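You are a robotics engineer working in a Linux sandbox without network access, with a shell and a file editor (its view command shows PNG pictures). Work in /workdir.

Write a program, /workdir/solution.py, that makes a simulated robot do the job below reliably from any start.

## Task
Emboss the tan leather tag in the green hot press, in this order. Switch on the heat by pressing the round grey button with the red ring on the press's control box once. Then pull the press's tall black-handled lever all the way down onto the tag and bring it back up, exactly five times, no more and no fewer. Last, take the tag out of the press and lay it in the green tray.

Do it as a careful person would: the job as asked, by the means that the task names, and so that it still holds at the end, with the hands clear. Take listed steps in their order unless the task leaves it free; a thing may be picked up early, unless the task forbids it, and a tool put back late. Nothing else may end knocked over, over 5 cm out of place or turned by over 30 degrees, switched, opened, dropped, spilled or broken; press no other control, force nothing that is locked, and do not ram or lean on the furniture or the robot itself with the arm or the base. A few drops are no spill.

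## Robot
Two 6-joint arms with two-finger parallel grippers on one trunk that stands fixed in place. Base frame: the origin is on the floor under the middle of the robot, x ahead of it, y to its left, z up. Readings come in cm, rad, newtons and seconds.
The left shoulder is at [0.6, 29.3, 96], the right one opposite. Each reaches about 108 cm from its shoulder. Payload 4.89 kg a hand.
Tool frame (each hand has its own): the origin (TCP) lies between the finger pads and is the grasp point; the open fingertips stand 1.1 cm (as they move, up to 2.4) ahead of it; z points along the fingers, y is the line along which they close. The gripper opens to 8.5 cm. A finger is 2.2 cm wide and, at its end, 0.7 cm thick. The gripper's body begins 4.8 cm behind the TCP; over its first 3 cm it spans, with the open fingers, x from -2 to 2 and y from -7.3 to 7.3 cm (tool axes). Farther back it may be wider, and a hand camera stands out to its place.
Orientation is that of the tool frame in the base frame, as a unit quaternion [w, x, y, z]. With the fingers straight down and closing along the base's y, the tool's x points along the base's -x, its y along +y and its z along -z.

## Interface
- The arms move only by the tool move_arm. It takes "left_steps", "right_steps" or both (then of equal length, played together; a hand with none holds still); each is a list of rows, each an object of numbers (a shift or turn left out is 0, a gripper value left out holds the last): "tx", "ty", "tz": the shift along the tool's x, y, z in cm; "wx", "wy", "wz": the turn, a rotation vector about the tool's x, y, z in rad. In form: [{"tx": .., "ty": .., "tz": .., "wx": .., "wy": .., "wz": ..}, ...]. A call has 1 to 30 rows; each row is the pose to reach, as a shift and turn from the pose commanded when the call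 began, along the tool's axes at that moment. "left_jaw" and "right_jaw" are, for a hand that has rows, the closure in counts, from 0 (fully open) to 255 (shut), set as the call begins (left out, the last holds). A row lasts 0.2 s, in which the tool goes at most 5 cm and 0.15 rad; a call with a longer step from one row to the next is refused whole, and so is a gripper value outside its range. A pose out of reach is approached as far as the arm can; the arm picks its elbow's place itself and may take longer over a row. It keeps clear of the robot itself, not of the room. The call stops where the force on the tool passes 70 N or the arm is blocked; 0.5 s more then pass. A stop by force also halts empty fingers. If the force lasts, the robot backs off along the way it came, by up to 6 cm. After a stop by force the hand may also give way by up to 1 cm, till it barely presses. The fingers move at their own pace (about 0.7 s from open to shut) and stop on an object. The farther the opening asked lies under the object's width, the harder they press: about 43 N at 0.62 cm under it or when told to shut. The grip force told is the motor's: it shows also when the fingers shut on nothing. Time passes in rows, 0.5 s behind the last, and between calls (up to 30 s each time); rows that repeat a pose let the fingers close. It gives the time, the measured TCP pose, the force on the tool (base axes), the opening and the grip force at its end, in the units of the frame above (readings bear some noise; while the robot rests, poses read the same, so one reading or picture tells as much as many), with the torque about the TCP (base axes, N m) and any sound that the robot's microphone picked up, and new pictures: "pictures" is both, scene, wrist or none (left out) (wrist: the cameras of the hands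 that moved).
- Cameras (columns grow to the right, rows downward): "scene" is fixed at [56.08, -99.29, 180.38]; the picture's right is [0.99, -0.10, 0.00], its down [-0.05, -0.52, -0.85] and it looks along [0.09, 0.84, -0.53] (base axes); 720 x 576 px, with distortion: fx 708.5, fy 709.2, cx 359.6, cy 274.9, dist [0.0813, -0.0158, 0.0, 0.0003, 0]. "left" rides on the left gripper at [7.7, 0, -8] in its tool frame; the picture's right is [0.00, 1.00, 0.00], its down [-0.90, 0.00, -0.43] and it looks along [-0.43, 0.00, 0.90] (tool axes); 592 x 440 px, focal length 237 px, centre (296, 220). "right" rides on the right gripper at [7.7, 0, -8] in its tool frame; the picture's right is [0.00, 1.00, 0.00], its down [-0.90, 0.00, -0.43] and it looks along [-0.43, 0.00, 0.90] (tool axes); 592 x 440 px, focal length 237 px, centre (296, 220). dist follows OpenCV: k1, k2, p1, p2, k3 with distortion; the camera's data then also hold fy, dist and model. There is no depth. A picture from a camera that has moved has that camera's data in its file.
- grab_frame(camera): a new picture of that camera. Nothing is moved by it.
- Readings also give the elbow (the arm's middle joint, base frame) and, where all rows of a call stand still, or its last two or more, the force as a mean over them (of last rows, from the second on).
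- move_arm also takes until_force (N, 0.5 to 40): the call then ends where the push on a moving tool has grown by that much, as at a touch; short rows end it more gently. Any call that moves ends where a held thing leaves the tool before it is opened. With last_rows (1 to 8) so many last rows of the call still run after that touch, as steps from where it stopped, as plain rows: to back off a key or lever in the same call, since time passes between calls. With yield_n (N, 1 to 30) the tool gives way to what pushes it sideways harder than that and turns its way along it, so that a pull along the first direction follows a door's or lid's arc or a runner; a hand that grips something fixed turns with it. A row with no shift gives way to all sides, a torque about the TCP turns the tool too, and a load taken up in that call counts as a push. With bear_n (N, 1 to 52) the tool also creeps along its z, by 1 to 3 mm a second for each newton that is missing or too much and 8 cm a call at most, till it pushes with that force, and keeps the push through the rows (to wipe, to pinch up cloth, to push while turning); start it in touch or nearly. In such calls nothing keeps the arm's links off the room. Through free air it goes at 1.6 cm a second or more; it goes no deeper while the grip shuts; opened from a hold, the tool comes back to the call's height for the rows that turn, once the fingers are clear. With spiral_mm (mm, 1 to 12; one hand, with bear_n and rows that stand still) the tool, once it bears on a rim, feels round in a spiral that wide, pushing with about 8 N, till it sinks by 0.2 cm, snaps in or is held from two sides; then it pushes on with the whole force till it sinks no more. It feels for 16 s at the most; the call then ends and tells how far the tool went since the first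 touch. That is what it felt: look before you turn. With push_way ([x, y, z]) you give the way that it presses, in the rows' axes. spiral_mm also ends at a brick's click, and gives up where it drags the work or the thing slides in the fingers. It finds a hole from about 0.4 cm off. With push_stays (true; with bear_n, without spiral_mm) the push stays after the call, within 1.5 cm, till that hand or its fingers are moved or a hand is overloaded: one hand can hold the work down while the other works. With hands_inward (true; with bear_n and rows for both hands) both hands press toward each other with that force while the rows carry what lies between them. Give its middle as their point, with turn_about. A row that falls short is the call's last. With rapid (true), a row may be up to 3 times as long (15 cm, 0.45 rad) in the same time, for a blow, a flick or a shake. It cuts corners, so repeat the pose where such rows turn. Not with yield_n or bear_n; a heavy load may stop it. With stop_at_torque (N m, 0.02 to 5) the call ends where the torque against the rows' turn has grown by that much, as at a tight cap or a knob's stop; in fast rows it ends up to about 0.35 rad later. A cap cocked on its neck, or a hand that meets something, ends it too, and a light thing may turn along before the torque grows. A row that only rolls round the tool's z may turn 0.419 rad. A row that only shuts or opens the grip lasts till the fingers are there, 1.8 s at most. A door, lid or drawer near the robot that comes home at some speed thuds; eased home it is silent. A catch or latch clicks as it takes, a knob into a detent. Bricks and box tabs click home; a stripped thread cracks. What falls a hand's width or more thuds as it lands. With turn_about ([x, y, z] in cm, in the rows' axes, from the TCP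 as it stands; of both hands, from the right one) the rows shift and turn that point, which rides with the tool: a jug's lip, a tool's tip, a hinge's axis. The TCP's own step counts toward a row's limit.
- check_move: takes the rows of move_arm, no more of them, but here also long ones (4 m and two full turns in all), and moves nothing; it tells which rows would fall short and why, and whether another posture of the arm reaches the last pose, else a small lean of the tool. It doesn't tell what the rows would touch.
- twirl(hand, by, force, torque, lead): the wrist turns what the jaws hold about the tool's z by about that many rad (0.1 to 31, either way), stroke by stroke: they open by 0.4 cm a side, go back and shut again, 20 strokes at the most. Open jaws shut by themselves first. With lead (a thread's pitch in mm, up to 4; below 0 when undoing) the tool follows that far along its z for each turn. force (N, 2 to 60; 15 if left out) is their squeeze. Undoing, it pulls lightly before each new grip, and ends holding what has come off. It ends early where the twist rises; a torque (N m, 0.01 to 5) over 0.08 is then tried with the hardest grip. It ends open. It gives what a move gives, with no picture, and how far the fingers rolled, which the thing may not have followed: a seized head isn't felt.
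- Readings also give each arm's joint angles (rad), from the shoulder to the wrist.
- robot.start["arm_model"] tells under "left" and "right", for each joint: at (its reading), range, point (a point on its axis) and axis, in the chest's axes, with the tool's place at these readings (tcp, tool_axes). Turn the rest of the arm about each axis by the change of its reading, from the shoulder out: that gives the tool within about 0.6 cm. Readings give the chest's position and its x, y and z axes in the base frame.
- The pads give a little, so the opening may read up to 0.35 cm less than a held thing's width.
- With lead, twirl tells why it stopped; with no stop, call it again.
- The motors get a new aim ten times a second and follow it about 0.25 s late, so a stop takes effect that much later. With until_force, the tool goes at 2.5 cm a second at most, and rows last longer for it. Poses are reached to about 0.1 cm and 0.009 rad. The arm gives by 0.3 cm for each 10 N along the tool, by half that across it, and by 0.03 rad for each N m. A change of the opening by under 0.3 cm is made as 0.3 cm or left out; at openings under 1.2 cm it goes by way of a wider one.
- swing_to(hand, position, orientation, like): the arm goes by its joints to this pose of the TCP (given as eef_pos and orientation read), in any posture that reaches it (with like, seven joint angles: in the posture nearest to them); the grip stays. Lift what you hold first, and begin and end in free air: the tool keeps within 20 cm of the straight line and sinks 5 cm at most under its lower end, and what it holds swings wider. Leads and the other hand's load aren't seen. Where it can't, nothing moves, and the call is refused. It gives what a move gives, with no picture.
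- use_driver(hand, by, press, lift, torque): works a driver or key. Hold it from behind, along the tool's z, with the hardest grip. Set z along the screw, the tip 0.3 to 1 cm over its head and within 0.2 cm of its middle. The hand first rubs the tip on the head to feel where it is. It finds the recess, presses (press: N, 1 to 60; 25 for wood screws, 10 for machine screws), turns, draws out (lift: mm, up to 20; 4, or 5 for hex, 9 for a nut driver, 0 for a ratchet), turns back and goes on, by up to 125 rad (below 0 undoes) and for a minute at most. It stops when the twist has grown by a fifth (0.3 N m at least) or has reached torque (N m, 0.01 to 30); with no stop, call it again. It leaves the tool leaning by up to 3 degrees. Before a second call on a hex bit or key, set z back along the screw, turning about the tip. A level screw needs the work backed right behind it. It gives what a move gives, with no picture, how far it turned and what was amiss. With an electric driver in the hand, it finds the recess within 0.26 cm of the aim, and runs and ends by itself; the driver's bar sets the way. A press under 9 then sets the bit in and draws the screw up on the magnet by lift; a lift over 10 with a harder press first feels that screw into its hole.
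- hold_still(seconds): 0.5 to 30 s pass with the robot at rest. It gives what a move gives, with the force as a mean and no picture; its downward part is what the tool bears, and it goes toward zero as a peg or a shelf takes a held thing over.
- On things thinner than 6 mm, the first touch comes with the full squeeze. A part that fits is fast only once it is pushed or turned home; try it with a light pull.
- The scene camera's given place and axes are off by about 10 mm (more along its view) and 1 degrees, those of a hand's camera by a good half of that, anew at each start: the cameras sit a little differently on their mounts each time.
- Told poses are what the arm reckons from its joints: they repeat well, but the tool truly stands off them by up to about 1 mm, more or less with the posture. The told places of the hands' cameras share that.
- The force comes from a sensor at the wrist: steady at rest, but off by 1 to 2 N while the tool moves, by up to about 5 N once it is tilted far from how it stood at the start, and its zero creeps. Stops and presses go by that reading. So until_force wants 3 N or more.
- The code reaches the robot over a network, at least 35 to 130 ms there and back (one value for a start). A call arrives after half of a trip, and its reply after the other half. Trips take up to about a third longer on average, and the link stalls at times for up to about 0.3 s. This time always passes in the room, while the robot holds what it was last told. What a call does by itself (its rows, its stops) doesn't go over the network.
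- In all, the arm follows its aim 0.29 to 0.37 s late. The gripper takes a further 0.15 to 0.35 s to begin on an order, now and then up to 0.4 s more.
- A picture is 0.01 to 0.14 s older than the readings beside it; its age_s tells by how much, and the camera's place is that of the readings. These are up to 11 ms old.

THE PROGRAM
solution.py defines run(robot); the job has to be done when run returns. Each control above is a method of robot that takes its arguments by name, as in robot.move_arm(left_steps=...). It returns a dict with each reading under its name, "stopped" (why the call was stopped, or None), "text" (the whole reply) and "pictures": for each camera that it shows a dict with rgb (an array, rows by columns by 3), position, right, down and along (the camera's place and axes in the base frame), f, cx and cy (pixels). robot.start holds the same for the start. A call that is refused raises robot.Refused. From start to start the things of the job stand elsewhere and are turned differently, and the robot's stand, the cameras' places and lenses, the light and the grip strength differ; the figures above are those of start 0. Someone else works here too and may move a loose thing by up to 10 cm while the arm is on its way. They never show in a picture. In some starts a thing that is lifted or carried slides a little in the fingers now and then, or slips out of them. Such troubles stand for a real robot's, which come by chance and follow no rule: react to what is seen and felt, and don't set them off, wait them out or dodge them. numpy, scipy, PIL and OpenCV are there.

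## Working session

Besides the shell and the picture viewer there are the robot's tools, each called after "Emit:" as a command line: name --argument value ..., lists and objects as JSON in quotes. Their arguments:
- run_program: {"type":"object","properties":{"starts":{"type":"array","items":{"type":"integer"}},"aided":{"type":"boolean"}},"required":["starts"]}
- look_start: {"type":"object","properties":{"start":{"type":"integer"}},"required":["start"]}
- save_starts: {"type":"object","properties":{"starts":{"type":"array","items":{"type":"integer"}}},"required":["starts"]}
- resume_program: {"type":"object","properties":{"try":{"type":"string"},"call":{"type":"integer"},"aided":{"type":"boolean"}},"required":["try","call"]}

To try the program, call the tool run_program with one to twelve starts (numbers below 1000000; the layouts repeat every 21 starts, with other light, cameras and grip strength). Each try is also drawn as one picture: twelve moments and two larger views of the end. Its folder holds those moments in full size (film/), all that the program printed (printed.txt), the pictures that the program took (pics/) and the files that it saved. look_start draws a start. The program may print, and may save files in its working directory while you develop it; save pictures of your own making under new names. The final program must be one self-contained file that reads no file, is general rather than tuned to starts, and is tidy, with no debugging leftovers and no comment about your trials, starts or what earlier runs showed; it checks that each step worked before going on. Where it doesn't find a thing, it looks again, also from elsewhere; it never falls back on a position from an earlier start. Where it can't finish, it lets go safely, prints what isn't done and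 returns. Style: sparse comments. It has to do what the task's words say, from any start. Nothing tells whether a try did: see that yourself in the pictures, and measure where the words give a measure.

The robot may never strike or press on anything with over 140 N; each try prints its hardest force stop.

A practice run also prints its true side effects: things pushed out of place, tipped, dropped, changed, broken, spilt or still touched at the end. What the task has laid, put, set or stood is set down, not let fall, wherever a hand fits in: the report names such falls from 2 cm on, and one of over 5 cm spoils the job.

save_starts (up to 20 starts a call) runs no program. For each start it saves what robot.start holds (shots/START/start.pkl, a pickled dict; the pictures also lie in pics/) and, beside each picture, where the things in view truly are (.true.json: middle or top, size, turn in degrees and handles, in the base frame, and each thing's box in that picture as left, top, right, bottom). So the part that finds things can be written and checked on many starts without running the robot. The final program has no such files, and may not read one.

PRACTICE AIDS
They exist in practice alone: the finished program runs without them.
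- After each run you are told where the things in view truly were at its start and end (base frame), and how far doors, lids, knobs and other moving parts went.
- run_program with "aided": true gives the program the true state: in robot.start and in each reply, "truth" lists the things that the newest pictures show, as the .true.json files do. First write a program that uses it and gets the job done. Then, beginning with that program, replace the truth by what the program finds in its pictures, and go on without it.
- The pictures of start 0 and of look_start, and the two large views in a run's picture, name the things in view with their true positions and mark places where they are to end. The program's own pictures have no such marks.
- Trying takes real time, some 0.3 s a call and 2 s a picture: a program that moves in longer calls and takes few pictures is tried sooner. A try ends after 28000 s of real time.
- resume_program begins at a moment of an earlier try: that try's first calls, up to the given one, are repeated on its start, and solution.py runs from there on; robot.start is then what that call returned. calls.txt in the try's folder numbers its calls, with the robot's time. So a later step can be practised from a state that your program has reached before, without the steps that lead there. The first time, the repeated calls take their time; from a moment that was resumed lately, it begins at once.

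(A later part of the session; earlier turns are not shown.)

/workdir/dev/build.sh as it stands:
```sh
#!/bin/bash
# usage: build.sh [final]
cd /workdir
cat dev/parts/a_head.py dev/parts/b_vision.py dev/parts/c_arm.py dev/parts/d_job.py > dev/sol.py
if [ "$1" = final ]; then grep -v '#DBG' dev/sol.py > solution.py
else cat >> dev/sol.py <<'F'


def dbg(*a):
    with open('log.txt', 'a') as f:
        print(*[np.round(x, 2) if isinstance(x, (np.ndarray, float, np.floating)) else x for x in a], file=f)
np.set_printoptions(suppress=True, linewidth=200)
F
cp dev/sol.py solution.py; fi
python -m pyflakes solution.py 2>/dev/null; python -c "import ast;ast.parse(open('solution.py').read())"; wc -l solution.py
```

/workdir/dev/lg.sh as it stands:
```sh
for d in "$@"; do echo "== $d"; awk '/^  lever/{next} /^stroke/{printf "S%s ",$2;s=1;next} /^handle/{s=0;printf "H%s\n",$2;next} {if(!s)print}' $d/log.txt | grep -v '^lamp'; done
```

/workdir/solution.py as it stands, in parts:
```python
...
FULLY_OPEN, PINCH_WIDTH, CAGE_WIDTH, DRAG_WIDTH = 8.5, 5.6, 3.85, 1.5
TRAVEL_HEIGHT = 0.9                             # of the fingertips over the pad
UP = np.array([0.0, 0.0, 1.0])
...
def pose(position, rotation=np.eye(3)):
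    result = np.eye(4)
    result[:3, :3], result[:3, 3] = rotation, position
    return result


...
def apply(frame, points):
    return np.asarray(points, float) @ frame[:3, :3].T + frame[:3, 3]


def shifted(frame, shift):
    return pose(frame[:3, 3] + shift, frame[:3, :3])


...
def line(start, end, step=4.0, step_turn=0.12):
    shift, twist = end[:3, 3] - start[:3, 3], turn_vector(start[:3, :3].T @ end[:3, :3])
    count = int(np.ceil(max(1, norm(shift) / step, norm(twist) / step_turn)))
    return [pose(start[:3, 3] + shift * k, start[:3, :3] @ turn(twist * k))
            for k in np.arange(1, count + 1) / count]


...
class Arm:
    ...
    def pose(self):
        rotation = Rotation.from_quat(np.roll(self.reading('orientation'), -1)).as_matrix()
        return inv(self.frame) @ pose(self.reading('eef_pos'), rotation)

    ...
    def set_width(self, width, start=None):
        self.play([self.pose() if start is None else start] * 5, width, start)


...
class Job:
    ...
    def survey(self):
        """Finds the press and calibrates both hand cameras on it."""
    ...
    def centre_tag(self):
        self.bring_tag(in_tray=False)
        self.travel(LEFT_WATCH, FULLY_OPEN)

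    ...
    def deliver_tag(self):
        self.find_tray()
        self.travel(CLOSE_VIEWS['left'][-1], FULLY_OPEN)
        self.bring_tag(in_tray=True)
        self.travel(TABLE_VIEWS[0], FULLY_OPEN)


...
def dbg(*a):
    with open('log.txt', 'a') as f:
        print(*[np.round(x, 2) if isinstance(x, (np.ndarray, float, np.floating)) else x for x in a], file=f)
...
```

Emit:
run_program --starts '[5,6,12,16,17,18,20]'

```text
start 5: the program ran to its end; ended at 259 s after 143 calls; force stops 0; side effects: none; picture: runs/009_start5/film.png
truly, at the start (base frame, cm): press lever middle [88.8, -2.0, 116.6], turned to -0.0 degrees (shut 0.0, open 90.0); tan leather tag middle [82.9, -8.1, 78.3], turned 23.0 degrees; tray for finished tags top [67.2, 14.2, 74.8], turned 85.0 degrees
truly, at the end (base frame, cm): heat switch of the press middle [83.0, -21.5, 79.0], slid to -0.0 (shut 0.0, open 0.2); press lever middle [88.8, -2.0, 116.6], turned to -0.0 degrees (shut 0.0, open 90.0); tan leather tag middle [67.2, 14.2, 75.1], turned 0.0 degrees; tray for finished tags top [67.2, 14.2, 74.8], turned 85.0 degrees; tray for finished tags middle [67.2, 14.2, 75.7], turned 85.0 degrees; heated die middle [82.0, -7.0, 91.3], slid to 0.0 (shut 0.0, open 6.9); temperature dial of the press middle [81.9, -31.5, 79.3], turned to 0.0 degrees (shut 0.0, open 270.0); tray of blank tags middle [78.0, -52.0, 75.7], turned 0.0 degrees
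truly, parts that move: press lever turns from 0 (shut) to 90 (open) degrees: -0 at the start, -0 to 86.2 on the way, -0 at the end; heated die slides from 0 (shut) to 69 (open) mm: -0 at the start, -0 to 66.1 on the way, 0 at the end; temperature dial of the press turns from 0 (shut) to 270 (open) degrees: 0 at the start, 0 to 0 on the way, 0 at the end; heat switch of the press slides from 0 (shut) to 2 (open) mm: -0 at the start, -0 to 0.9 on the way, -0 at the end
Done: heat on, 5 strokes made, tag in the green tray.

start 6: the program ran to its end; ended at 245 s after 146 calls; force stops 0; side effects: none; picture: runs/009_start6/film.png
truly, at the start (base frame, cm): heat switch of the press middle [83.0, -21.5, 79.0], slid to -0.0 (shut 0.0, open 0.2); press lever middle [88.8, -2.0, 116.6], turned to -0.0 degrees (shut 0.0, open 90.0); tan leather tag middle [82.5, -3.7, 78.3], turned -176.0 degrees; tray for finished tags top [88.6, 15.5, 74.8], turned -179.0 degrees
truly, at the end (base frame, cm): heat switch of the press middle [83.0, -21.5, 79.0], slid to -0.0 (shut 0.0, open 0.2); press lever middle [88.8, -2.0, 116.6], turned to -0.0 degrees (shut 0.0, open 90.0); tan leather tag middle [88.4, 15.0, 75.1], turned -180.0 degrees; tray for finished tags top [88.6, 15.5, 74.8], turned -179.0 degrees; heated die middle [82.0, -7.0, 91.3], slid to 0.0 (shut 0.0, open 6.9); temperature dial of the press middle [81.9, -31.5, 79.3], turned to 0.0 degrees (shut 0.0, open 270.0); tray for finished tags middle [88.6, 15.5, 75.7], turned -179.0 degrees; tray of blank tags middle [73.0, -59.8, 75.7], turned 0.0 degrees
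truly, parts that move: heat switch of the press slides from 0 (shut) to 2 (open) mm: -0 at the start, -0 to 1 on the way, -0 at the end; press lever turns from 0 (shut) to 90 (open) degrees: -0 at the start, -0 to 86.2 on the way, -0 at the end; heated die slides from 0 (shut) to 69 (open) mm: -0 at the start, -0 to 66.1 on the way, 0 at the end; temperature dial of the press turns from 0 (shut) to 270 (open) degrees: 0 at the start, 0 to 0 on the way, 0 at the end
Done: heat on, 5 strokes made, tag in the green tray.

start 12: the program ran to its end; ended at 252 s after 143 calls; force stops 0; side effects: none; picture: runs/009_start12/film.png
truly, at the start (base frame, cm): press lever middle [88.8, -2.0, 116.6], turned to -0.0 degrees (shut 0.0, open 90.0); tan leather tag middle [85.1, -8.1, 78.3], turned 144.0 degrees; tray for finished tags top [87.5, 23.9, 74.8], turned -77.0 degrees
truly, at the end (base frame, cm): heat switch of the press middle [83.0, -21.5, 79.0], slid to -0.0 (shut 0.0, open 0.2); press lever middle [88.8, -2.0, 116.6], turned to -0.0 degrees (shut 0.0, open 90.0); tan leather tag middle [88.3, 24.2, 75.1], turned -171.0 degrees; tray for finished tags top [87.5, 23.9, 74.8], turned -77.0 degrees; tray of blank tags middle [73.0, -48.9, 75.7], turned 0.0 degrees; heated die middle [82.0, -7.0, 91.3], slid to 0.0 (shut 0.0, open 6.9); temperature dial of the press middle [81.9, -31.5, 79.3], turned to 0.0 degrees (shut 0.0, open 270.0); tray for finished tags middle [87.5, 23.9, 75.7], turned -77.0 degrees
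truly, parts that move: press lever turns from 0 (shut) to 90 (open) degrees: -0 at the start, -0 to 86.2 on the way, -0 at the end; heated die slides from 0 (shut) to 69 (open) mm: -0 at the start, -0 to 66.1 on the way, 0 at the end; temperature dial of the press turns from 0 (shut) to 270 (open) degrees: 0 at the start, 0 to 0 on the way, 0 at the end; heat switch of the press slides from 0 (shut) to 2 (open) mm: -0 at the start, -0 to 1.1 on the way, -0 at the end
Done: heat on, 5 strokes made, tag in the green tray.

start 16: the program ran to its end; ended at 260 s after 145 calls; force stops 0; side effects: none; picture: runs/009_start16/film.png
truly, at the start (base frame, cm): heat switch of the press middle [83.0, -26.5, 79.0], slid to -0.0 (shut 0.0, open 0.2); press lever middle [88.8, -7.0, 116.6], turned to -0.0 degrees (shut 0.0, open 90.0); tan leather tag middle [84.3, -13.9, 78.3], turned -136.0 degrees; tray for finished tags top [89.8, 19.0, 74.8], turned 123.0 degrees
truly, at the end (base frame, cm): heat switch of the press middle [83.0, -26.5, 79.0], slid to -0.0 (shut 0.0, open 0.2); press lever middle [88.8, -7.0, 116.6], turned to -0.0 degrees (shut 0.0, open 90.0); tan leather tag middle [89.3, 19.0, 75.1], turned 129.0 degrees; tray for finished tags top [89.8, 19.0, 74.8], turned 123.0 degrees; tray of blank tags middle [73.0, -52.1, 75.7], turned 0.0 degrees; heated die middle [82.0, -12.0, 91.3], slid to 0.0 (shut 0.0, open 6.9); temperature dial of the press middle [81.9, -36.5, 79.3], turned to 0.0 degrees (shut 0.0, open 270.0); tray for finished tags middle [89.8, 19.0, 75.7], turned 123.0 degrees
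truly, parts that move: heat switch of the press slides from 0 (shut) to 2 (open) mm: -0 at the start, -0 to 1 on the way, -0 at the end; press lever turns from 0 (shut) to 90 (open) degrees: -0 at the start, -0 to 86.2 on the way, -0 at the end; heated die slides from 0 (shut) to 69 (open) mm: -0 at the start, -0 to 66.1 on the way, 0 at the end; temperature dial of the press turns from 0 (shut) to 270 (open) degrees: 0 at the start, 0 to 0 on the way, 0 at the end
Done: heat on, 5 strokes made, tag in the green tray.

start 17: the program ran to its end; ended at 261 s after 144 calls; force stops 0; side effects: none; picture: runs/009_start17/film.png
truly, at the start (base frame, cm): press lever middle [88.8, 3.0, 116.6], turned to -0.0 degrees (shut 0.0, open 90.0); tan leather tag middle [84.7, -3.4, 78.3], turned -129.0 degrees; tray for finished tags top [68.9, 23.7, 74.8], turned -28.0 degrees
truly, at the end (base frame, cm): heat switch of the press middle [83.0, -16.5, 79.0], slid to -0.0 (shut 0.0, open 0.2); press lever middle [88.8, 3.0, 116.6], turned to -0.0 degrees (shut 0.0, open 90.0); tan leather tag middle [68.9, 23.7, 75.1], turned 160.0 degrees; tray for finished tags top [68.9, 23.7, 74.8], turned -28.0 degrees; tray for finished tags middle [68.9, 23.7, 75.7], turned -28.0 degrees; heated die middle [82.0, -2.0, 91.3], slid to 0.0 (shut 0.0, open 6.9); temperature dial of the press middle [81.9, -26.5, 79.3], turned to 0.0 degrees (shut 0.0, open 270.0); tray of blank tags middle [73.0, -55.0, 75.7], turned 0.0 degrees
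truly, parts that move: press lever turns from 0 (shut) to 90 (open) degrees: -0 at the start, -0 to 86.2 on the way, -0 at the end; heated die slides from 0 (shut) to 69 (open) mm: -0 at the start, -0 to 66.1 on the way, 0 at the end; temperature dial of the press turns from 0 (shut) to 270 (open) degrees: 0 at the start, 0 to 0 on the way, 0 at the end; heat switch of the press slides from 0 (shut) to 2 (open) mm: -0 at the start, -0 to 1.1 on the way, -0 at the end
Done: heat on, 5 strokes made, tag in the green tray.

start 18: the program ran to its end; ended at 258 s after 144 calls; force stops 0; side effects: none; picture: runs/009_start18/film.png
truly, at the start (base frame, cm): press lever middle [88.8, -7.0, 116.6], turned to -0.0 degrees (shut 0.0, open 90.0); tan leather tag middle [85.4, -11.3, 78.3], turned -69.0 degrees; tray for finished tags top [103.4, 23.2, 74.8], turned 150.0 degrees
truly, at the end (base frame, cm): heat switch of the press middle [83.0, -26.5, 79.0], slid to -0.0 (shut 0.0, open 0.2); press lever middle [88.8, -7.0, 116.6], turned to -0.0 degrees (shut 0.0, open 90.0); tan leather tag middle [105.0, 22.9, 75.1], turned -20.0 degrees; tray for finished tags top [103.4, 23.2, 74.8], turned 150.0 degrees; heated die middle [82.0, -12.0, 91.3], slid to 0.0 (shut 0.0, open 6.9); temperature dial of the press middle [81.9, -36.5, 79.3], turned to 0.0 degrees (shut 0.0, open 270.0)
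truly, parts that move: press lever turns from 0 (shut) to 90 (open) degrees: -0 at the start, -0 to 86.2 on the way, -0 at the end; heated die slides from 0 (shut) to 69 (open) mm: -0 at the start, -0 to 66.1 on the way, 0 at the end; temperature dial of the press turns from 0 (shut) to 270 (open) degrees: 0 at the start, 0 to 0 on the way, 0 at the end; heat switch of the press slides from 0 (shut) to 2 (open) mm: -0 at the start, -0 to 1 on the way, -0 at the end; glue scale tare button slides from 0 (shut) to 2 (open) mm: -0 at the start, -0 to -0 on the way, -0 at the end
Done: heat on, 5 strokes made, tag in the green tray.

start 20: the program ran to its end; ended at 261 s after 147 calls; force stops 0; side effects: none; picture: runs/009_start20/film.png
truly, at the start (base frame, cm): heat switch of the press middle [83.0, -26.5, 79.0], slid to -0.0 (shut 0.0, open 0.2); press lever middle [88.8, -7.0, 116.6], turned to -0.0 degrees (shut 0.0, open 90.0); tan leather tag middle [84.6, -9.2, 78.3], turned 2.0 degrees; tray for finished tags top [81.3, 13.1, 74.8], turned -105.0 degrees
truly, at the end (base frame, cm): heat switch of the press middle [83.0, -26.5, 79.0], slid to -0.0 (shut 0.0, open 0.2); press lever middle [88.8, -7.0, 116.6], turned to -0.0 degrees (shut 0.0, open 90.0); tan leather tag middle [80.9, 11.9, 75.1], turned -20.0 degrees; tray for finished tags top [81.3, 13.1, 74.8], turned -105.0 degrees; tray for finished tags middle [81.3, 13.1, 75.7], turned -105.0 degrees; heated die middle [82.0, -12.0, 91.3], slid to 0.0 (shut 0.0, open 6.9); temperature dial of the press middle [81.9, -36.5, 79.3], turned to 0.0 degrees (shut 0.0, open 270.0); tray of blank tags middle [73.0, -64.7, 75.7], turned 0.0 degrees
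truly, parts that move: heat switch of the press slides from 0 (shut) to 2 (open) mm: -0 at the start, -0 to 0.9 on the way, -0 at the end; press lever turns from 0 (shut) to 90 (open) degrees: -0 at the start, -0 to 86.2 on the way, -0 at the end; heated die slides from 0 (shut) to 69 (open) mm: -0 at the start, -0 to 66.1 on the way, 0 at the end; temperature dial of the press turns from 0 (shut) to 270 (open) degrees: 0 at the start, 0 to 0 on the way, 0 at the end
Done: heat on, 5 strokes made, tag in the green tray.
```

```bash
cd /workdir && bash dev/lg.sh runs/009_start* | grep -v '^  tray' | cut -c1-170
```

```text
== runs/009_start12
press [81.97 -7.05 78.03 -0.04] 91.83 [ 0.   -0.24  0.09 -0.28 -0.94 -1.17]
tag [ 3.05 -1.03  0.3 ] -35.71 1.0 0.0
tag [ 3.09 -1.06  0.3 ] -36.07 0.75 0.0
touch [-0.04 -0.02 -0.03] [ 1.91 -1.08  0.3 ] 0.0 21
tag [ 0.2 -0.   0.3] -28.96 1.0 0.0
button [1.2  0.02 0.02] [-3.4 -1.2 -0.3] click
tag [ 0.21 -0.07  0.3 ] -29.18 1.0 0.0
H2.64
S90.5 S91.0 S91.0 S91.0 S91.0 H2.64
tag [0.15 0.01 0.3 ] -29.02 1.0 0.0
tag [0.21 0.01 0.3 ] -28.93 1.0 0.0
touch [ 0.03 -0.03 -0.  ] [-1.25  0.78  0.  ] -29.02 27
grip 4.4 17.7
touch [ 0.01 -0.06  0.03] [ 4.63 30.86 -3.15] 10 31
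tag [ 6.28 31.22 -2.85] 9.57 1.0 0.0
== runs/009_start16
press [ 81.88 -12.02  78.05  -0.02] 96.67 [-0.39 -0.11  0.85  0.31  0.19 -0.79]
tag [ 2.35 -1.86  0.3 ] 43.72 1.0 0.0
tag [ 2.35 -1.88  0.3 ] 43.49 1.0 0.0
touch [ 0.09 -0.01 -0.06] [ 0.56 -2.6   0.3 ] 0.0 21
tag [-0.    0.02  0.3 ] -12.61 1.0 0.0
button [ 1.21  0.02 -0.02] [1.5 4.7 1. ] click
tag [-0.    0.07  0.3 ] -12.65 1.0 0.0
H2.64
S91.0 S91.5 S91.0 S91.0 S91.0 H2.64
tag [-0.06  0.16  0.3 ] -12.64 1.0 0.0
tag [-0.07  0.18  0.3 ] -12.59 1.0 0.0
touch [ 0.02  0.01 -0.09] [-1.62  0.51  0.  ] -12.64 31
grip 4.41 21.2
touch [0.03 0.06 0.  ] [ 6.29 32.06 -3.15] -50 39
tag [ 7.44 30.95 -2.85] -50.58 1.0 0.0
== runs/009_start17
press [81.85 -1.94 78.05 -0.04] 94.08 [-1.1  -0.27 -0.82  0.68  0.4   0.39]
tag [ 2.73 -1.38  0.3 ] 51.93 1.0 0.0
tag [ 2.71 -1.43  0.3 ] 51.7 0.97 0.0
touch [-0.02  0.05  0.02] [ 1.07 -2.36  0.3 ] 10.0 21
tag [0.18 0.27 0.3 ] -1.2 1.0 0.0
button [ 1.21  0.   -0.05] [ 2.2 -0.6  2.1] click
tag [0.16 0.22 0.3 ] -1.86 1.0 0.0
H2.65
S91.0 S91.0 S91.0 S91.0 S91.0 H2.65
tag [0.05 0.2  0.3 ] -1.71 1.0 0.0
tag [0.06 0.13 0.3 ] -1.42 1.0 0.0
touch [-0.03  0.03  0.01] [-1.55  0.25  0.  ] -1.71 31
grip 4.39 19.9
touch [0.02 0.04 0.12] [-14.65  26.22  -3.15] -20 39
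tag [-13.09  25.72  -2.85] -19.65 1.0 0.0
== runs/009_start18
press [ 81.96 -11.95  78.05  -0.04] 94.17 [-0.22 -0.59 -1.41 -0.33 -0.77  0.15]
tag [3.44 0.7  0.3 ] -69.44 1.0 0.0
tag [3.49 0.76 0.3 ] -69.16 1.0 0.0
touch [-0.    0.04  0.06] [2.5  3.23 0.3 ] -60.0 27
tag [0.22 0.06 0.3 ] -32.24 1.0 0.0
button [ 1.15 -0.03 -0.08] [-0.2  1.5 -1.8] click
tag [0.21 0.08 0.3 ] -32.51 1.0 0.0
H2.64
S90.5 S90.5 S91.0 S91.0 S91.0 H2.64
tag [0.23 0.06 0.3 ] -32.47 1.0 0.0
tag [0.22 0.11 0.3 ] -32.23 0.98 0.0
touch [0.07 0.01 0.03] [-1.8   1.35  0.  ] -32.47 27
grip 4.41 24.5
touch [ 0.05  0.07 -0.03] [20.76 35.61 -2.65] -20 27
tag [23.   34.94 -2.85] -19.91 1.0 0.0
== runs/009_start20
press [ 81.96 -12.04  78.15  -0.11] 95.33 [-0.36  0.02  0.96 -0.16  0.29  0.  ]
tag [2.65 2.8  0.3 ] 2.0 1.0 0.0
tag [ 0.85 -3.    0.3 ] 0.0 0.84 0.0
tag [ 0.85 -3.    0.3 ] 0.0 0.84 0.0
tag [ 0.84 -2.98  0.3 ] 0.0 1.0 0.0
touch [-0.05 -0.03  0.03] [-0.95 -3.    0.3 ] -10.0 27
tag [-0.01 -0.2   0.3 ] -17.57 1.0 0.0
button [ 1.15 -0.08 -0.  ] [-3.3  -0.11 -1.7 ] click
tag [-0.02 -0.17  0.3 ] -17.58 1.0 0.0
H2.65
S91.0 S91.0 S91.0 S91.0 S91.0 H2.65
tag [-0.01 -0.2   0.3 ] -17.65 1.0 0.0
tag [ 0.01 -0.23  0.3 ] -17.65 1.0 0.0
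touch [ 0.04 -0.09  0.01] [-0.77  0.04  0.  ] -17.65 27
grip 4.4 20.0
touch [-0.04  0.06  0.07] [-1.66 24.07 -3.15] -20 35
tag [-1.05 23.97 -2.85] -19.48 1.0 0.0
== runs/009_start5
press [81.97 -6.97 78.15 -0.06] 97.25 [ 0.1   0.22  0.39 -0.31 -0.32 -0.57]
tag [ 0.93 -1.08  0.3 ] 23.26 1.0 0.0
tag [ 0.9  -1.12  0.3 ] 23.24 1.0 0.0
touch [0.01 0.01 0.04] [-0.72 -1.79  0.3 ] 0.0 27
tag [0.18 0.26 0.3 ] 0.0 1.0 0.0
button [ 1.14 -0.   -0.01] [-2.2  1.8  0.4] click
tag [0.09 0.21 0.3 ] 0.0 1.0 0.0
H2.64
S90.5 S91.0 S91.0 S91.0 S91.0 H2.64
tag [0.04 0.19 0.3 ] 0.0 1.0 0.0
tag [0.03 0.19 0.3 ] 0.0 1.0 0.0
touch [ 0.01  0.02 -0.  ] [-1.56  0.19  0.  ] 0.0 31
grip 4.4 20.5
touch [-0.02  0.02  0.1 ] [-16.46  21.08  -3.15] 0 39
tag [-14.83  21.1   -2.85] 0.0 1.0 0.0
== runs/009_start6
press [82.01 -7.06 78.06 -0.1 ] 93.67 [ 0.53 -0.29 -1.2  -0.06 -0.16  0.28]
tag [0.58 3.29 0.3 ] 3.81 1.0 0.0
tag [0.67 3.31 0.3 ] 3.82 1.0 0.0
touch [ 0.01 -0.    0.04] [-0.31  3.23  0.3 ] 0.0 27
tag [-0.12  0.02  0.3 ] -19.18 1.0 0.0
button [ 1.11 -0.01  0.01] [-2.3  1.1 -1.6] click
tag [-0.16 -0.01  0.3 ] -19.16 1.0 0.0
H2.64
S91.0 S91.5 S91.0 S91.0 S91.5 H2.64
tag [-0.11  0.04  0.3 ] -19.25 1.0 0.0
tag [-0.12  0.    0.3 ] -19.16 1.0 0.0
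touch [-0.02 -0.03  0.  ] [-0.87  0.31  0.  ] -19.25 27
grip 4.4 18.6
touch [-0.1   0.07  0.17] [ 5.7  22.   -3.15] 0 35
tag [ 6.38 22.02 -2.85] 0.0 1.0 0.0
```

View /workdir/runs/009_start18/film.png

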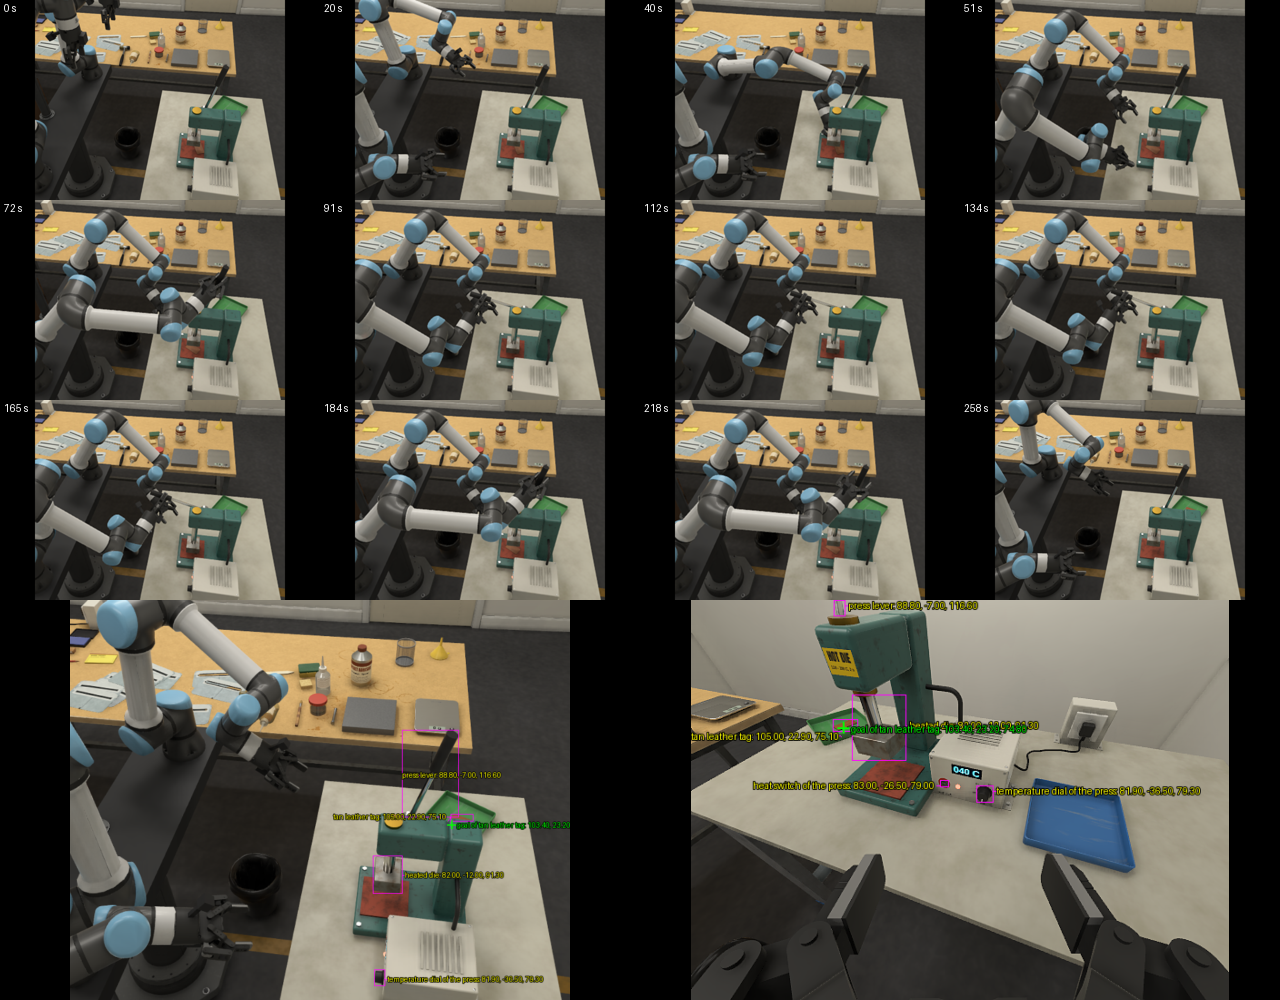

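```bash
cd /workdir && cat > dev/hook.py <<'F'


# ---- development hook: drops the tag on purpose at an edge, skips heat and lever
import time as _time
CASES = __CASES__
def run(robot):
    job = Job(robot)
    seed = int(np.asarray(robot.start['pictures']['left']['rgb'], np.int64).sum())
    dice = np.random.default_rng(seed)
    kind, lo, hi = CASES[dice.integers(len(CASES))]
    off = dice.uniform(lo, hi)
    print('case', kind, round(off, 2))
    plain = job.travel
    state = {'armed': True}
    def travel(target, width, step=4.0, holding=False):
        if not (holding and state['armed']):
            return plain(target, width, step, holding)
        state['armed'] = False
        real_go = job.left.go
        def go(*waypoints, step=4.0, **options):
            poses = [job.left.pose()]
            for w in waypoints:
                poses += line(poses[-1], w, 0.1)
            rel = inv(poses[0]) @ shifted(state['tag'], (TRAVEL_HEIGHT) * UP)
            mids = np.array([(p @ rel)[:3, 3] for p in poses])
            if kind == 'pad':
                d = np.abs(mids[:, :2]).max(1) - 6.5
            elif kind == 'base':
                d = np.maximum(mids[:, 1] - 10.5, -8 - mids[:, 0])
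            else:
                d = 8.6 - np.abs(apply(inv(job.tray), mids)[:, :2]).max(1)
            k = int(np.argmax(d > off))
            dbg('DROP', kind, off, mids[k])
            real_go(*poses[10:k:10], poses[k], step=step)
            job.left.set_width(PINCH_WIDTH)
            real_go(*poses[k:-1:10], poses[-1], step=step)
        job.left.go = go
        try:
            plain(target, width, step, holding)
        finally:
            del job.left.go
    job.travel = travel
    plain_carry = job.carry
    def carry(touches, tag, in_tray):
        state['tag'] = tag
        return plain_carry(touches, tag, in_tray)
    job.carry = carry
    plain_plan = job.plan_next
    def plan_next(tag, in_tray):
        t = _time.process_time()
        try:
            action, touches = plain_plan(tag, in_tray)
        finally:
            dbg('plan time', _time.process_time() - t)
        dbg('plan', action.__name__, touches[0].point, touches[0].azimuth, touches[0].pitch, '->', touches[-1].point, touches[-1].azimuth)
        return action, touches
    job.plan_next = plan_next
    try:
        job.survey()
        job.centre_tag()
        job.deliver_tag()
        print('Done')
    except (Trouble, robot.Refused) as trouble:
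        print('FAILED', trouble)
F
cat > dev/hookbuild.sh <<'F'
#!/bin/bash
cd /workdir; bash dev/build.sh; sed "s/__CASES__/$1/" dev/hook.py >> solution.py
F
bash dev/hookbuild.sh "[('base',0,3),('base',0,3),('rim',-2.5,2.5),('rim',-2.5,2.5),('pad',-1,3)]"
```

```text
1015 solution.py
```

Emit:
run_program --starts '[42,43,44,45,46,47,48,49]' --aided true

```text
start 42: the program ran to its end; ended at 106 s after 62 calls; force stops 0; side effects: tan leather tag was let fall 4 cm into its place; picture: runs/010_start42/film.png
truly, at the start (base frame, cm): heat switch of the press middle [83.0, -16.5, 79.0], slid to -0.0 (shut 0.0, open 0.2); press lever middle [88.8, 3.0, 116.6], turned to -0.0 degrees (shut 0.0, open 90.0); tan leather tag middle [82.5, -4.4, 78.3], turned -138.0 degrees; tray for finished tags top [65.9, 35.7, 74.8], turned -10.0 degrees
truly, at the end (base frame, cm): heat switch of the press middle [83.0, -16.5, 79.0], slid to -0.0 (shut 0.0, open 0.2); press lever middle [88.8, 3.0, 116.6], turned to -0.0 degrees (shut 0.0, open 90.0); tan leather tag middle [68.1, 32.1, 75.1], turned 169.0 degrees; tray for finished tags top [65.9, 35.7, 74.8], turned -10.0 degrees; tray for finished tags middle [65.9, 35.7, 75.7], turned -10.0 degrees; tray of blank tags middle [67.5, -47.0, 75.7], turned 0.0 degrees; heated die middle [82.0, -2.0, 91.3], slid to -0.0 (shut 0.0, open 6.9); temperature dial of the press middle [81.9, -26.5, 79.3], turned to 0.0 degrees (shut 0.0, open 270.0)
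truly, parts that move: heat switch of the press slides from 0 (shut) to 2 (open) mm: -0 at the start, -0 to -0 on the way, -0 at the end; press lever turns from 0 (shut) to 90 (open) degrees: -0 at the start, -0 to -0 on the way, -0 at the end; heated die slides from 0 (shut) to 69 (open) mm: -0 at the start, -0 to -0 on the way, -0 at the end; temperature dial of the press turns from 0 (shut) to 270 (open) degrees: 0 at the start, 0 to 0 on the way, 0 at the end
case rim 2.2
Trying again: the tag slipped from the fingers.
Done

start 43: the program ran to its end; ended at 239 s after 134 calls; force stops 0; side effects: none; picture: runs/010_start43/film.png
truly, at the start (base frame, cm): press lever middle [88.8, -2.0, 116.6], turned to -0.0 degrees (shut 0.0, open 90.0); tan leather tag middle [83.3, -5.5, 78.3], turned -158.0 degrees; tray for finished tags top [74.7, 25.0, 74.8], turned -108.0 degrees
truly, at the end (base frame, cm): heat switch of the press middle [83.0, -21.5, 79.0], slid to -0.0 (shut 0.0, open 0.2); press lever middle [88.8, -2.0, 116.6], turned to -0.0 degrees (shut 0.0, open 90.0); tan leather tag middle [78.8, 8.1, 74.7], turned -179.0 degrees; tray for finished tags top [74.7, 25.0, 74.8], turned -108.0 degrees; tray for finished tags middle [74.7, 25.0, 75.7], turned -108.0 degrees; heated die middle [82.0, -7.0, 91.3], slid to -0.0 (shut 0.0, open 6.9); tray of blank tags middle [73.0, -44.9, 75.7], turned 0.0 degrees; temperature dial of the press middle [81.9, -31.5, 79.3], turned to 0.0 degrees (shut 0.0, open 270.0)
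truly, parts that move: press lever turns from 0 (shut) to 90 (open) degrees: -0 at the start, -0 to -0 on the way, -0 at the end; heated die slides from 0 (shut) to 69 (open) mm: -0 at the start, -0 to -0 on the way, -0 at the end; temperature dial of the press turns from 0 (shut) to 270 (open) degrees: 0 at the start, 0 to 0 on the way, 0 at the end; heat switch of the press slides from 0 (shut) to 2 (open) mm: -0 at the start, -0 to -0 on the way, -0 at the end
case base 0.46
Trying again: the tag slipped from the fingers.
Trying again: the fingers missed the tag.
Trying again: the fingers missed the tag.
Trying again: the fingers missed the tag.
Trying again: the fingers missed the tag.
Trying again: the fingers missed the tag.
Trying again: the fingers missed the tag.
Trying again: the fingers missed the tag.
Trying again: the fingers missed the tag.
Trying again: the fingers missed the tag.
Trying again: the fingers missed the tag.
FAILED the tag did not end up where it should

start 44: the program ran to its end; ended at 305 s after 201 calls; force stops 0; side effects: none; picture: runs/010_start44/film.png
truly, at the start (base frame, cm): heat switch of the press middle [83.0, -21.5, 79.0], slid to -0.0 (shut 0.0, open 0.2); press lever middle [88.8, -2.0, 116.6], turned to -0.0 degrees (shut 0.0, open 90.0); tan leather tag middle [83.0, -9.5, 78.3], turned -138.0 degrees; tray for finished tags top [82.0, 31.1, 74.8], turned 126.0 degrees
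truly, at the end (base frame, cm): heat switch of the press middle [83.0, -21.5, 79.0], slid to -0.0 (shut 0.0, open 0.2); press lever middle [88.8, -2.0, 116.6], turned to -0.0 degrees (shut 0.0, open 90.0); tan leather tag middle [83.4, 17.1, 76.0], turned 126.0 degrees; tray for finished tags top [81.9, 31.2, 74.8], turned 126.0 degrees; tray for finished tags middle [81.9, 31.2, 75.7], turned 126.0 degrees; heated die middle [82.0, -7.0, 91.3], slid to -0.0 (shut 0.0, open 6.9); tray of blank tags middle [73.0, -45.8, 75.7], turned 0.0 degrees; temperature dial of the press middle [81.9, -31.5, 79.3], turned to 0.0 degrees (shut 0.0, open 270.0)
truly, parts that move: heat switch of the press slides from 0 (shut) to 2 (open) mm: -0 at the start, -0 to -0 on the way, -0 at the end; press lever turns from 0 (shut) to 90 (open) degrees: -0 at the start, -0 to -0 on the way, -0 at the end; heated die slides from 0 (shut) to 69 (open) mm: -0 at the start, -0 to -0 on the way, -0 at the end; temperature dial of the press turns from 0 (shut) to 270 (open) degrees: 0 at the start, 0 to 0 on the way, 0 at the end
case rim -0.93
Trying again: the tag slipped from the fingers.
FAILED the tag did not end up where it should

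start 45: the program ran to its end; ended at 134 s after 77 calls; force stops 0; side effects: none; picture: runs/010_start45/film.png
truly, at the start (base frame, cm): heat switch of the press middle [83.0, -26.5, 79.0], slid to -0.0 (shut 0.0, open 0.2); press lever middle [88.8, -7.0, 116.6], turned to -0.0 degrees (shut 0.0, open 90.0); tan leather tag middle [82.4, -14.4, 78.3], turned 91.0 degrees; tray for finished tags top [90.8, 19.7, 74.8], turned 108.0 degrees
truly, at the end (base frame, cm): heat switch of the press middle [83.0, -26.5, 79.0], slid to -0.0 (shut 0.0, open 0.2); press lever middle [88.8, -7.0, 116.6], turned to -0.0 degrees (shut 0.0, open 90.0); tan leather tag middle [90.4, 15.9, 75.1], turned -163.0 degrees; tray for finished tags top [90.8, 19.7, 74.8], turned 108.0 degrees; heated die middle [82.0, -12.0, 91.3], slid to -0.0 (shut 0.0, open 6.9); temperature dial of the press middle [81.9, -36.5, 79.3], turned to 0.0 degrees (shut 0.0, open 270.0); tray for finished tags middle [90.8, 19.7, 75.7], turned 108.0 degrees; tray of blank tags middle [83.4, -57.0, 75.7], turned 0.0 degrees
truly, parts that move: heat switch of the press slides from 0 (shut) to 2 (open) mm: -0 at the start, -0 to -0 on the way, -0 at the end; press lever turns from 0 (shut) to 90 (open) degrees: -0 at the start, -0 to -0 on the way, -0 at the end; heated die slides from 0 (shut) to 69 (open) mm: -0 at the start, -0 to -0 on the way, -0 at the end; temperature dial of the press turns from 0 (shut) to 270 (open) degrees: 0 at the start, 0 to 0 on the way, 0 at the end
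case rim 2.46
Trying again: the tag slipped from the fingers.
Done

start 46: the program ran to its end; ended at 128 s after 74 calls; force stops 0; side effects: none; picture: runs/010_start46/film.png
truly, at the start (base frame, cm): heat switch of the press middle [83.0, -21.5, 79.0], slid to -0.0 (shut 0.0, open 0.2); press lever middle [88.8, -2.0, 116.6], turned to -0.0 degrees (shut 0.0, open 90.0); tan leather tag middle [84.5, -6.2, 78.3], turned -140.0 degrees; tray for finished tags top [68.7, 22.4, 74.8], turned 79.0 degrees
truly, at the end (base frame, cm): heat switch of the press middle [83.0, -21.5, 79.0], slid to -0.0 (shut 0.0, open 0.2); press lever middle [88.8, -2.0, 116.6], turned to -0.0 degrees (shut 0.0, open 90.0); tan leather tag middle [68.4, 21.2, 75.1], turned 170.0 degrees; tray for finished tags top [68.7, 22.4, 74.8], turned 79.0 degrees; tray for finished tags middle [68.7, 22.4, 75.7], turned 79.0 degrees; heated die middle [82.0, -7.0, 91.3], slid to -0.0 (shut 0.0, open 6.9); temperature dial of the press middle [81.9, -31.5, 79.3], turned to 0.0 degrees (shut 0.0, open 270.0); tray of blank tags middle [79.1, -52.0, 75.7], turned 0.0 degrees
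truly, parts that move: heat switch of the press slides from 0 (shut) to 2 (open) mm: -0 at the start, -0 to -0 on the way, -0 at the end; press lever turns from 0 (shut) to 90 (open) degrees: -0 at the start, -0 to -0 on the way, -0 at the end; heated die slides from 0 (shut) to 69 (open) mm: -0 at the start, -0 to -0 on the way, -0 at the end; temperature dial of the press turns from 0 (shut) to 270 (open) degrees: 0 at the start, 0 to 0 on the way, 0 at the end
case pad 0.33
Trying again: the tag slipped from the fingers.
Done

start 47: the program ran to its end; ended at 171 s after 133 calls; force stops 0; side effects: none; picture: runs/010_start47/film.png
truly, at the start (base frame, cm): press lever middle [88.8, -2.0, 116.6], turned to -0.0 degrees (shut 0.0, open 90.0); tan leather tag middle [82.9, -8.1, 78.3], turned 23.0 degrees; tray for finished tags top [67.2, 14.2, 74.8], turned 85.0 degrees
truly, at the end (base frame, cm): heat switch of the press middle [83.0, -21.5, 79.0], slid to -0.0 (shut 0.0, open 0.2); press lever middle [88.8, -2.0, 116.6], turned to -0.0 degrees (shut 0.0, open 90.0); tan leather tag middle [73.2, 5.5, 77.4], turned -2.0 degrees; tray for finished tags top [67.2, 14.2, 74.8], turned 85.0 degrees; tray for finished tags middle [67.2, 14.2, 75.7], turned 85.0 degrees; heated die middle [82.0, -7.0, 91.3], slid to -0.0 (shut 0.0, open 6.9); temperature dial of the press middle [81.9, -31.5, 79.3], turned to 0.0 degrees (shut 0.0, open 270.0); tray of blank tags middle [78.0, -52.0, 75.7], turned 0.0 degrees
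truly, parts that move: press lever turns from 0 (shut) to 90 (open) degrees: -0 at the start, -0 to -0 on the way, -0 at the end; heated die slides from 0 (shut) to 69 (open) mm: -0 at the start, -0 to -0 on the way, -0 at the end; temperature dial of the press turns from 0 (shut) to 270 (open) degrees: 0 at the start, 0 to 0 on the way, 0 at the end; heat switch of the press slides from 0 (shut) to 2 (open) mm: -0 at the start, -0 to -0 on the way, -0 at the end
case base 1.79
Trying again: the tag slipped from the fingers.
Trying again: the tag lies where the hand cannot get at it.
Trying again: the tag lies where the hand cannot get at it.
Trying again: the tag lies where the hand cannot get at it.
Trying again: the tag lies where the hand cannot get at it.
Trying again: the tag lies where the hand cannot get at it.
Trying again: the tag lies where the hand cannot get at it.
Trying again: the tag lies where the hand cannot get at it.
Trying again: the tag lies where the hand cannot get at it.
Trying again: the tag lies where the hand cannot get at it.
Trying again: the tag lies where the hand cannot get at it.
Trying again: the tag lies where the hand cannot get at it.
FAILED the tag did not end up where it should

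start 48: the program ran to its end; ended at 97 s after 64 calls; force stops 0; side effects: none; picture: runs/010_start48/film.png
truly, at the start (base frame, cm): press lever middle [88.8, -2.0, 116.6], turned to -0.0 degrees (shut 0.0, open 90.0); tan leather tag middle [82.5, -3.7, 78.3], turned -176.0 degrees; tray for finished tags top [88.6, 15.5, 74.8], turned -179.0 degrees
truly, at the end (base frame, cm): heat switch of the press middle [83.0, -21.5, 79.0], slid to -0.0 (shut 0.0, open 0.2); press lever middle [88.8, -2.0, 116.6], turned to -0.0 degrees (shut 0.0, open 90.0); tan leather tag middle [87.3, 11.6, 75.1], turned 180.0 degrees; tray for finished tags top [88.6, 15.5, 74.8], turned -179.0 degrees; temperature dial of the press middle [81.9, -31.5, 79.3], turned to 0.0 degrees (shut 0.0, open 270.0); heated die middle [82.0, -7.0, 91.3], slid to -0.0 (shut 0.0, open 6.9); tray for finished tags middle [88.6, 15.5, 75.7], turned -179.0 degrees; tray of blank tags middle [73.0, -59.8, 75.7], turned 0.0 degrees
truly, parts that move: press lever turns from 0 (shut) to 90 (open) degrees: -0 at the start, -0 to -0 on the way, -0 at the end; heated die slides from 0 (shut) to 69 (open) mm: -0 at the start, -0 to -0 on the way, -0 at the end; temperature dial of the press turns from 0 (shut) to 270 (open) degrees: 0 at the start, 0 to 0 on the way, 0 at the end; heat switch of the press slides from 0 (shut) to 2 (open) mm: -0 at the start, -0 to -0 on the way, -0 at the end
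case rim 1.83
Trying again: the tag slipped from the fingers.
Done

start 49: the program ran to its end; ended at 164 s after 97 calls; force stops 0; side effects: none; picture: runs/010_start49/film.png
truly, at the start (base frame, cm): press lever middle [88.8, -2.0, 116.6], turned to -0.0 degrees (shut 0.0, open 90.0); tan leather tag middle [82.9, -3.5, 78.3], turned 103.0 degrees; tray for finished tags top [94.3, 34.3, 74.8], turned 99.0 degrees
truly, at the end (base frame, cm): heat switch of the press middle [83.0, -21.5, 79.0], slid to -0.0 (shut 0.0, open 0.2); press lever middle [88.8, -2.0, 116.6], turned to -0.0 degrees (shut 0.0, open 90.0); tan leather tag middle [94.5, 34.5, 75.1], turned 179.0 degrees; tray for finished tags top [94.3, 34.3, 74.8], turned 99.0 degrees; heated die middle [82.0, -7.0, 91.3], slid to -0.0 (shut 0.0, open 6.9); temperature dial of the press middle [81.9, -31.5, 79.3], turned to 0.0 degrees (shut 0.0, open 270.0); tray of blank tags middle [76.5, -52.0, 75.7], turned 0.0 degrees
truly, parts that move: press lever turns from 0 (shut) to 90 (open) degrees: -0 at the start, -0 to -0 on the way, -0 at the end; heated die slides from 0 (shut) to 69 (open) mm: -0 at the start, -0 to -0 on the way, -0 at the end; heat switch of the press slides from 0 (shut) to 2 (open) mm: -0 at the start, -0 to -0 on the way, -0 at the end; temperature dial of the press turns from 0 (shut) to 270 (open) degrees: 0 at the start, 0 to 0 on the way, 0 at the end
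case pad 2.49
Trying again: the tag slipped from the fingers.
Trying again: the left arm did not arrive (stopped in row 13 (left hand): the held thing left the tool; the commanded pose is now the measured one).
Done
```

```bash
cd /workdir && for s in 43 44 47 49; do bash dev/lg.sh runs/010_start$s | grep -v '^  tray' | cut -c1-150 | head -34; done; ls runs/010_start43/pics | head -40
```

```text
== runs/010_start43
press [81.86 -6.97 78.05 -0.08] 96.5 [ 0.12  0.25 -0.15  0.07 -0.01 -0.26]
tag [1.4  1.49 0.3 ] 21.61 1.0 0.0
plan time 0.62
plan drag [-0.27  0.83  0.3 ] 0.0 27 -> [-1.74  0.47  0.3 ] -47.55
tag [1.39 1.46 0.3 ] 21.88 1.0 0.0
touch [-0.05 -0.02  0.1 ] [-0.27  0.83  0.3 ] 0.0 27
tag [0.23 0.24 0.3 ] -7.57 0.99 0.0
tag [0.16 0.19 0.3 ] -7.23 1.0 0.0
plan time 0.19
plan carry [-1.43  0.39  0.  ] -7.23 31 -> [-9.   32.26 -3.15] -10
tag [0.18 0.14 0.3 ] -7.44 1.0 0.0
touch [-0.05 -0.11  0.08] [-1.43  0.39  0.  ] -7.23 31
grip 4.39 25.3
DROP base 0.46 [-2.42 10.98  1.13]
tag [-1.25 14.88 -3.3 ] 6.1 1.0 0.0
plan time 0.52
plan drag [-1.25 14.88 -3.3 ] -20.0 45 -> [-3.25 14.88 -3.3 ] -27.92
tag [-1.17 14.92 -3.3 ] 6.21 1.0 0.0
touch [ 0.05 -0.11  0.08] [-1.25 14.88 -3.3 ] -20.0 45
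tag [-3.15 15.11 -3.3 ] 0.0 1.0 0.0
plan time 0.3
plan carry [-5.55 15.11 -3.6 ] 0.0 45 -> [-9.72 32.1  -3.15] -10
tag [-3.19 15.   -3.3 ] 0.0 1.0 0.0
touch [-0.    0.03  0.44] [-5.55 15.11 -3.6 ] 0.0 45
grip 3.92 0.1
tag [-3.18 15.05 -3.3 ] 0.93 1.0 0.0
plan time 0.26
plan carry [-5.58 15.02 -3.6 ] 0.93 35 -> [-8.29 31.79 -3.15] -20
tag [-3.17 15.03 -3.3 ] 0.0 1.0 0.0
grip 3.92 0.1
tag [-3.23 15.04 -3.3 ] 0.0 1.0 0.0
plan time 0.24
plan carry [-5.63 15.04 -3.6 ] 0.0 45 -> [-9.77 31.96 -3.15] -10
== runs/010_start44
press [81.97 -6.89 77.96  0.13] 93.08 [-0.17 -0.35  1.4   0.31  0.33 -0.37]
tag [ 1.04 -2.52  0.3 ] 41.95 1.0 0.0
plan time 0.89
plan drag [-0.77 -3.21  0.3 ] 0.0 27 -> [-1.56  1.14  0.3 ] -73.96
tag [ 1.01 -2.51  0.3 ] 42.2 1.0 0.0
touch [ 0.02 -0.04  0.19] [-0.77 -3.21  0.3 ] 0.0 27
tag [0.03 0.15 0.3 ] -7.76 1.0 0.0
tag [-0.06  0.31  0.3 ] -7.92 1.0 0.0
plan time 0.22
plan carry [-1.64  0.53  0.  ] -7.92 31 -> [-1.53 39.23 -3.15] -50
tag [-0.03  0.37  0.3 ] -7.77 1.0 0.0
touch [ 0.03 -0.03  0.18] [-1.64  0.53  0.  ] -7.92 31
grip 4.41 19.5
DROP rim -0.93 [-0.26 26.32  1.05]
tag [ 8.54  3.8  -0.1 ] -19.85 0.0 0.0
tag [ 2.46 24.52 -3.3 ] -74.77 0.8 0.15
inspect [ 1.52 24.34 -2.17] -49.61 [ 0.19 -0.29  0.94] 0.06
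plan time 0.1
plan drag [ 3.16 22.41 -3.1 ] -50.0 45 -> [ 3.16 18.91 -3.3 ] -50.0
tag [ 1.27 24.26 -3.3 ] -43.81 0.85 0.07
touch [0.1  0.05 0.37] [ 3.16 22.41 -3.1 ] -50.0 45
tag [ 1.35 24.54 -3.3 ] -51.28 0.5 0.15
inspect [ 1.48 24.29 -2.2 ] -50.16 [ 0.19 -0.29  0.94] 0.05
plan time 0.09
plan drag [ 3.1  22.34 -3.13] -50.0 45 -> [ 3.1  18.84 -3.3 ] -50.0
tag [ 1.37 24.36 -3.3 ] -50.63 0.84 0.06
touch [0.05 0.05 0.45] [ 3.1  22.34 -3.13] -50.0 45
tag [ 1.36 24.4  -3.3 ] -52.43 0.51 0.15
inspect [ 1.48 24.14 -2.18] -50.93 [ 0.19 -0.29  0.94] 0.05
plan time 0.09
plan drag [ 3.08 22.17 -3.11] -50.0 45 -> [ 3.08 18.67 -3.3 ] -50.0
tag [ 1.5  24.29 -3.3 ] -55.54 0.84 0.06
touch [0.08 0.02 0.4 ] [ 3.08 22.17 -3.11] -50.0 45
== runs/010_start47
press [82.02 -7.02 78.12 -0.07] 97.83 [ 0.34  0.01 -0.46  0.37 -0.08 -2.37]
tag [ 0.99 -1.09  0.3 ] 23.44 1.0 0.0
plan time 0.68
plan drag [-0.67 -1.8   0.3 ] 0.0 27 -> [-1.74  0.47  0.3 ] -49.92
tag [ 1.01 -1.1   0.3 ] 23.41 1.0 0.0
touch [0.02 0.01 0.07] [-0.67 -1.8   0.3 ] 0.0 27
tag [0.18 0.25 0.3 ] -1.18 0.97 0.0
tag [0.17 0.17 0.3 ] 0.0 1.0 0.0
plan time 0.18
plan carry [-1.43  0.17  0.  ] 0.0 31 -> [-16.43  21.15  -3.15] 0
tag [0.24 0.16 0.3 ] 0.0 1.0 0.0
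touch [0.06 0.08 0.05] [-1.43  0.17  0.  ] 0.0 31
grip 4.4 21.0
DROP base 1.79 [-8.49 12.32  1.06]
tag [-5.98 11.05 -3.3 ] -6.88 1.0 0.03
inspect [-8.66 12.51 -0.83] -1.78 [-0.1   0.15  0.98] 0.09
plan time 0.03
tag [-7.52 11.63 -2.85] -4.4 1.0 0.0
inspect [-8.62 12.54 -0.73] -2.43 [-0.06  0.14  0.99] 0.08
plan time 0.03
tag [-7.32 11.54 -2.85] -4.76 1.0 0.0
inspect [-8.62 12.52 -0.84] -2.54 [-0.09  0.13  0.99] 0.08
plan time 0.03
tag [-6.98 11.36 -3.3 ] -3.56 1.0 0.0
inspect [-8.62 12.52 -0.9 ] -2.29 [-0.11  0.14  0.98] 0.08
plan time 0.03
tag [-7.07 11.49 -3.3 ] -3.57 1.0 0.0
inspect [-8.62 12.51 -0.88] -2.58 [-0.1   0.12  0.99] 0.08
plan time 0.02
tag [-7.34 11.6  -2.85] -4.08 1.0 0.0
inspect [-8.63 12.52 -0.78] -2.55 [-0.08  0.13  0.99] 0.08
plan time 0.02
tag [-7.25 11.55 -2.85] -4.73 1.0 0.0
== runs/010_start49
press [81.98 -7.02 78.11  0.07] 94.17 [-0.05  0.13  0.37  0.54 -0.05 -0.5 ]
tag [0.93 3.49 0.3 ] -76.51 1.0 0.0
plan time 0.55
plan drag [0.72 4.36 0.3 ] -60.0 27 -> [-0.78  0.45  0.3 ] 0.4
tag [-3.02 -1.81  0.3 ] -55.15 1.0 0.0
tag [-3.02 -1.83  0.3 ] -55.12 1.0 0.0
plan time 0.38
plan drag [-3.02 -1.83  0.3 ] -30.0 27 -> [0.  0.  0.3] 2.62
tag [-3.03 -1.8   0.3 ] -54.6 1.0 0.0
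touch [-0.   -0.07 -0.02] [-3.02 -1.83  0.3 ] -30.0 27
tag [-0.1 -0.   0.3] -26.48 1.0 0.01
tag [-0.12  0.01  0.3 ] -26.57 1.0 0.0
plan time 0.23
plan carry [-2.26  1.08  0.  ] -26.57 31 -> [10.62 41.17 -3.15] 10
tag [-0.15  0.01  0.3 ] -26.56 1.0 0.0
touch [ 0.04 -0.03 -0.03] [-2.26  1.08  0.  ] -26.57 31
grip 4.4 16.1
DROP pad 2.49 [2.85 9.   1.17]
tag [ 21.08 -10.25  -3.3 ] -10.0 0.0 0.0
tag [ 2.71  9.01 -0.1 ] -19.0 1.0 0.0
inspect [ 2.74  8.98 -0.18] -18.79 [-0.02  0.12  0.99] 0.07
plan time 0.32
plan drag [ 2.74  8.98 -0.18] -20.0 27 -> [0.  0.  0.3] -20.0
tag [ 2.83  8.88 -0.1 ] -17.74 0.97 0.03
touch [0.03 0.02 0.25] [ 2.74  8.98 -0.18] -20.0 27
tag [0.24 1.68 0.3 ] -13.78 0.98 0.02
plan time 0.21
plan carry [-0.54  1.87  0.  ] -13.78 27 -> [11.12 40.   -3.15] 10
tag [0.24 1.7  0.3 ] -14.03 1.0 0.01
touch [-0.04 -0.03 -0.02] [-0.54  1.87  0.  ] -13.78 27
grip 4.4 17.7
tag [ 7.84 25.71 -3.3 ] 3.38 0.67 0.24
inspect [ 7.81 25.76 -3.48] 1.21 [-0.    0.01  1.  ] 0.05
000_left.json
000_left.png
000_right.json
000_right.png
000_scene.json
000_scene.png
002_left.json
002_left.png
005_right.json
005_right.png
007_right.json
007_right.png
009_right.json
009_right.png
012_right.json
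012_right.png
014_right.json
014_right.png
018_left.json
018_left.png
020_left.json
020_left.png
023_left.json
023_left.png
025_left.json
025_left.png
026_left.json
026_left.png
029_left.json
029_left.png
036_left.json
036_left.png
040_left.json
040_left.png
042_left.json
042_left.png
044_left.json
044_left.png
058_left.json
058_left.png
```

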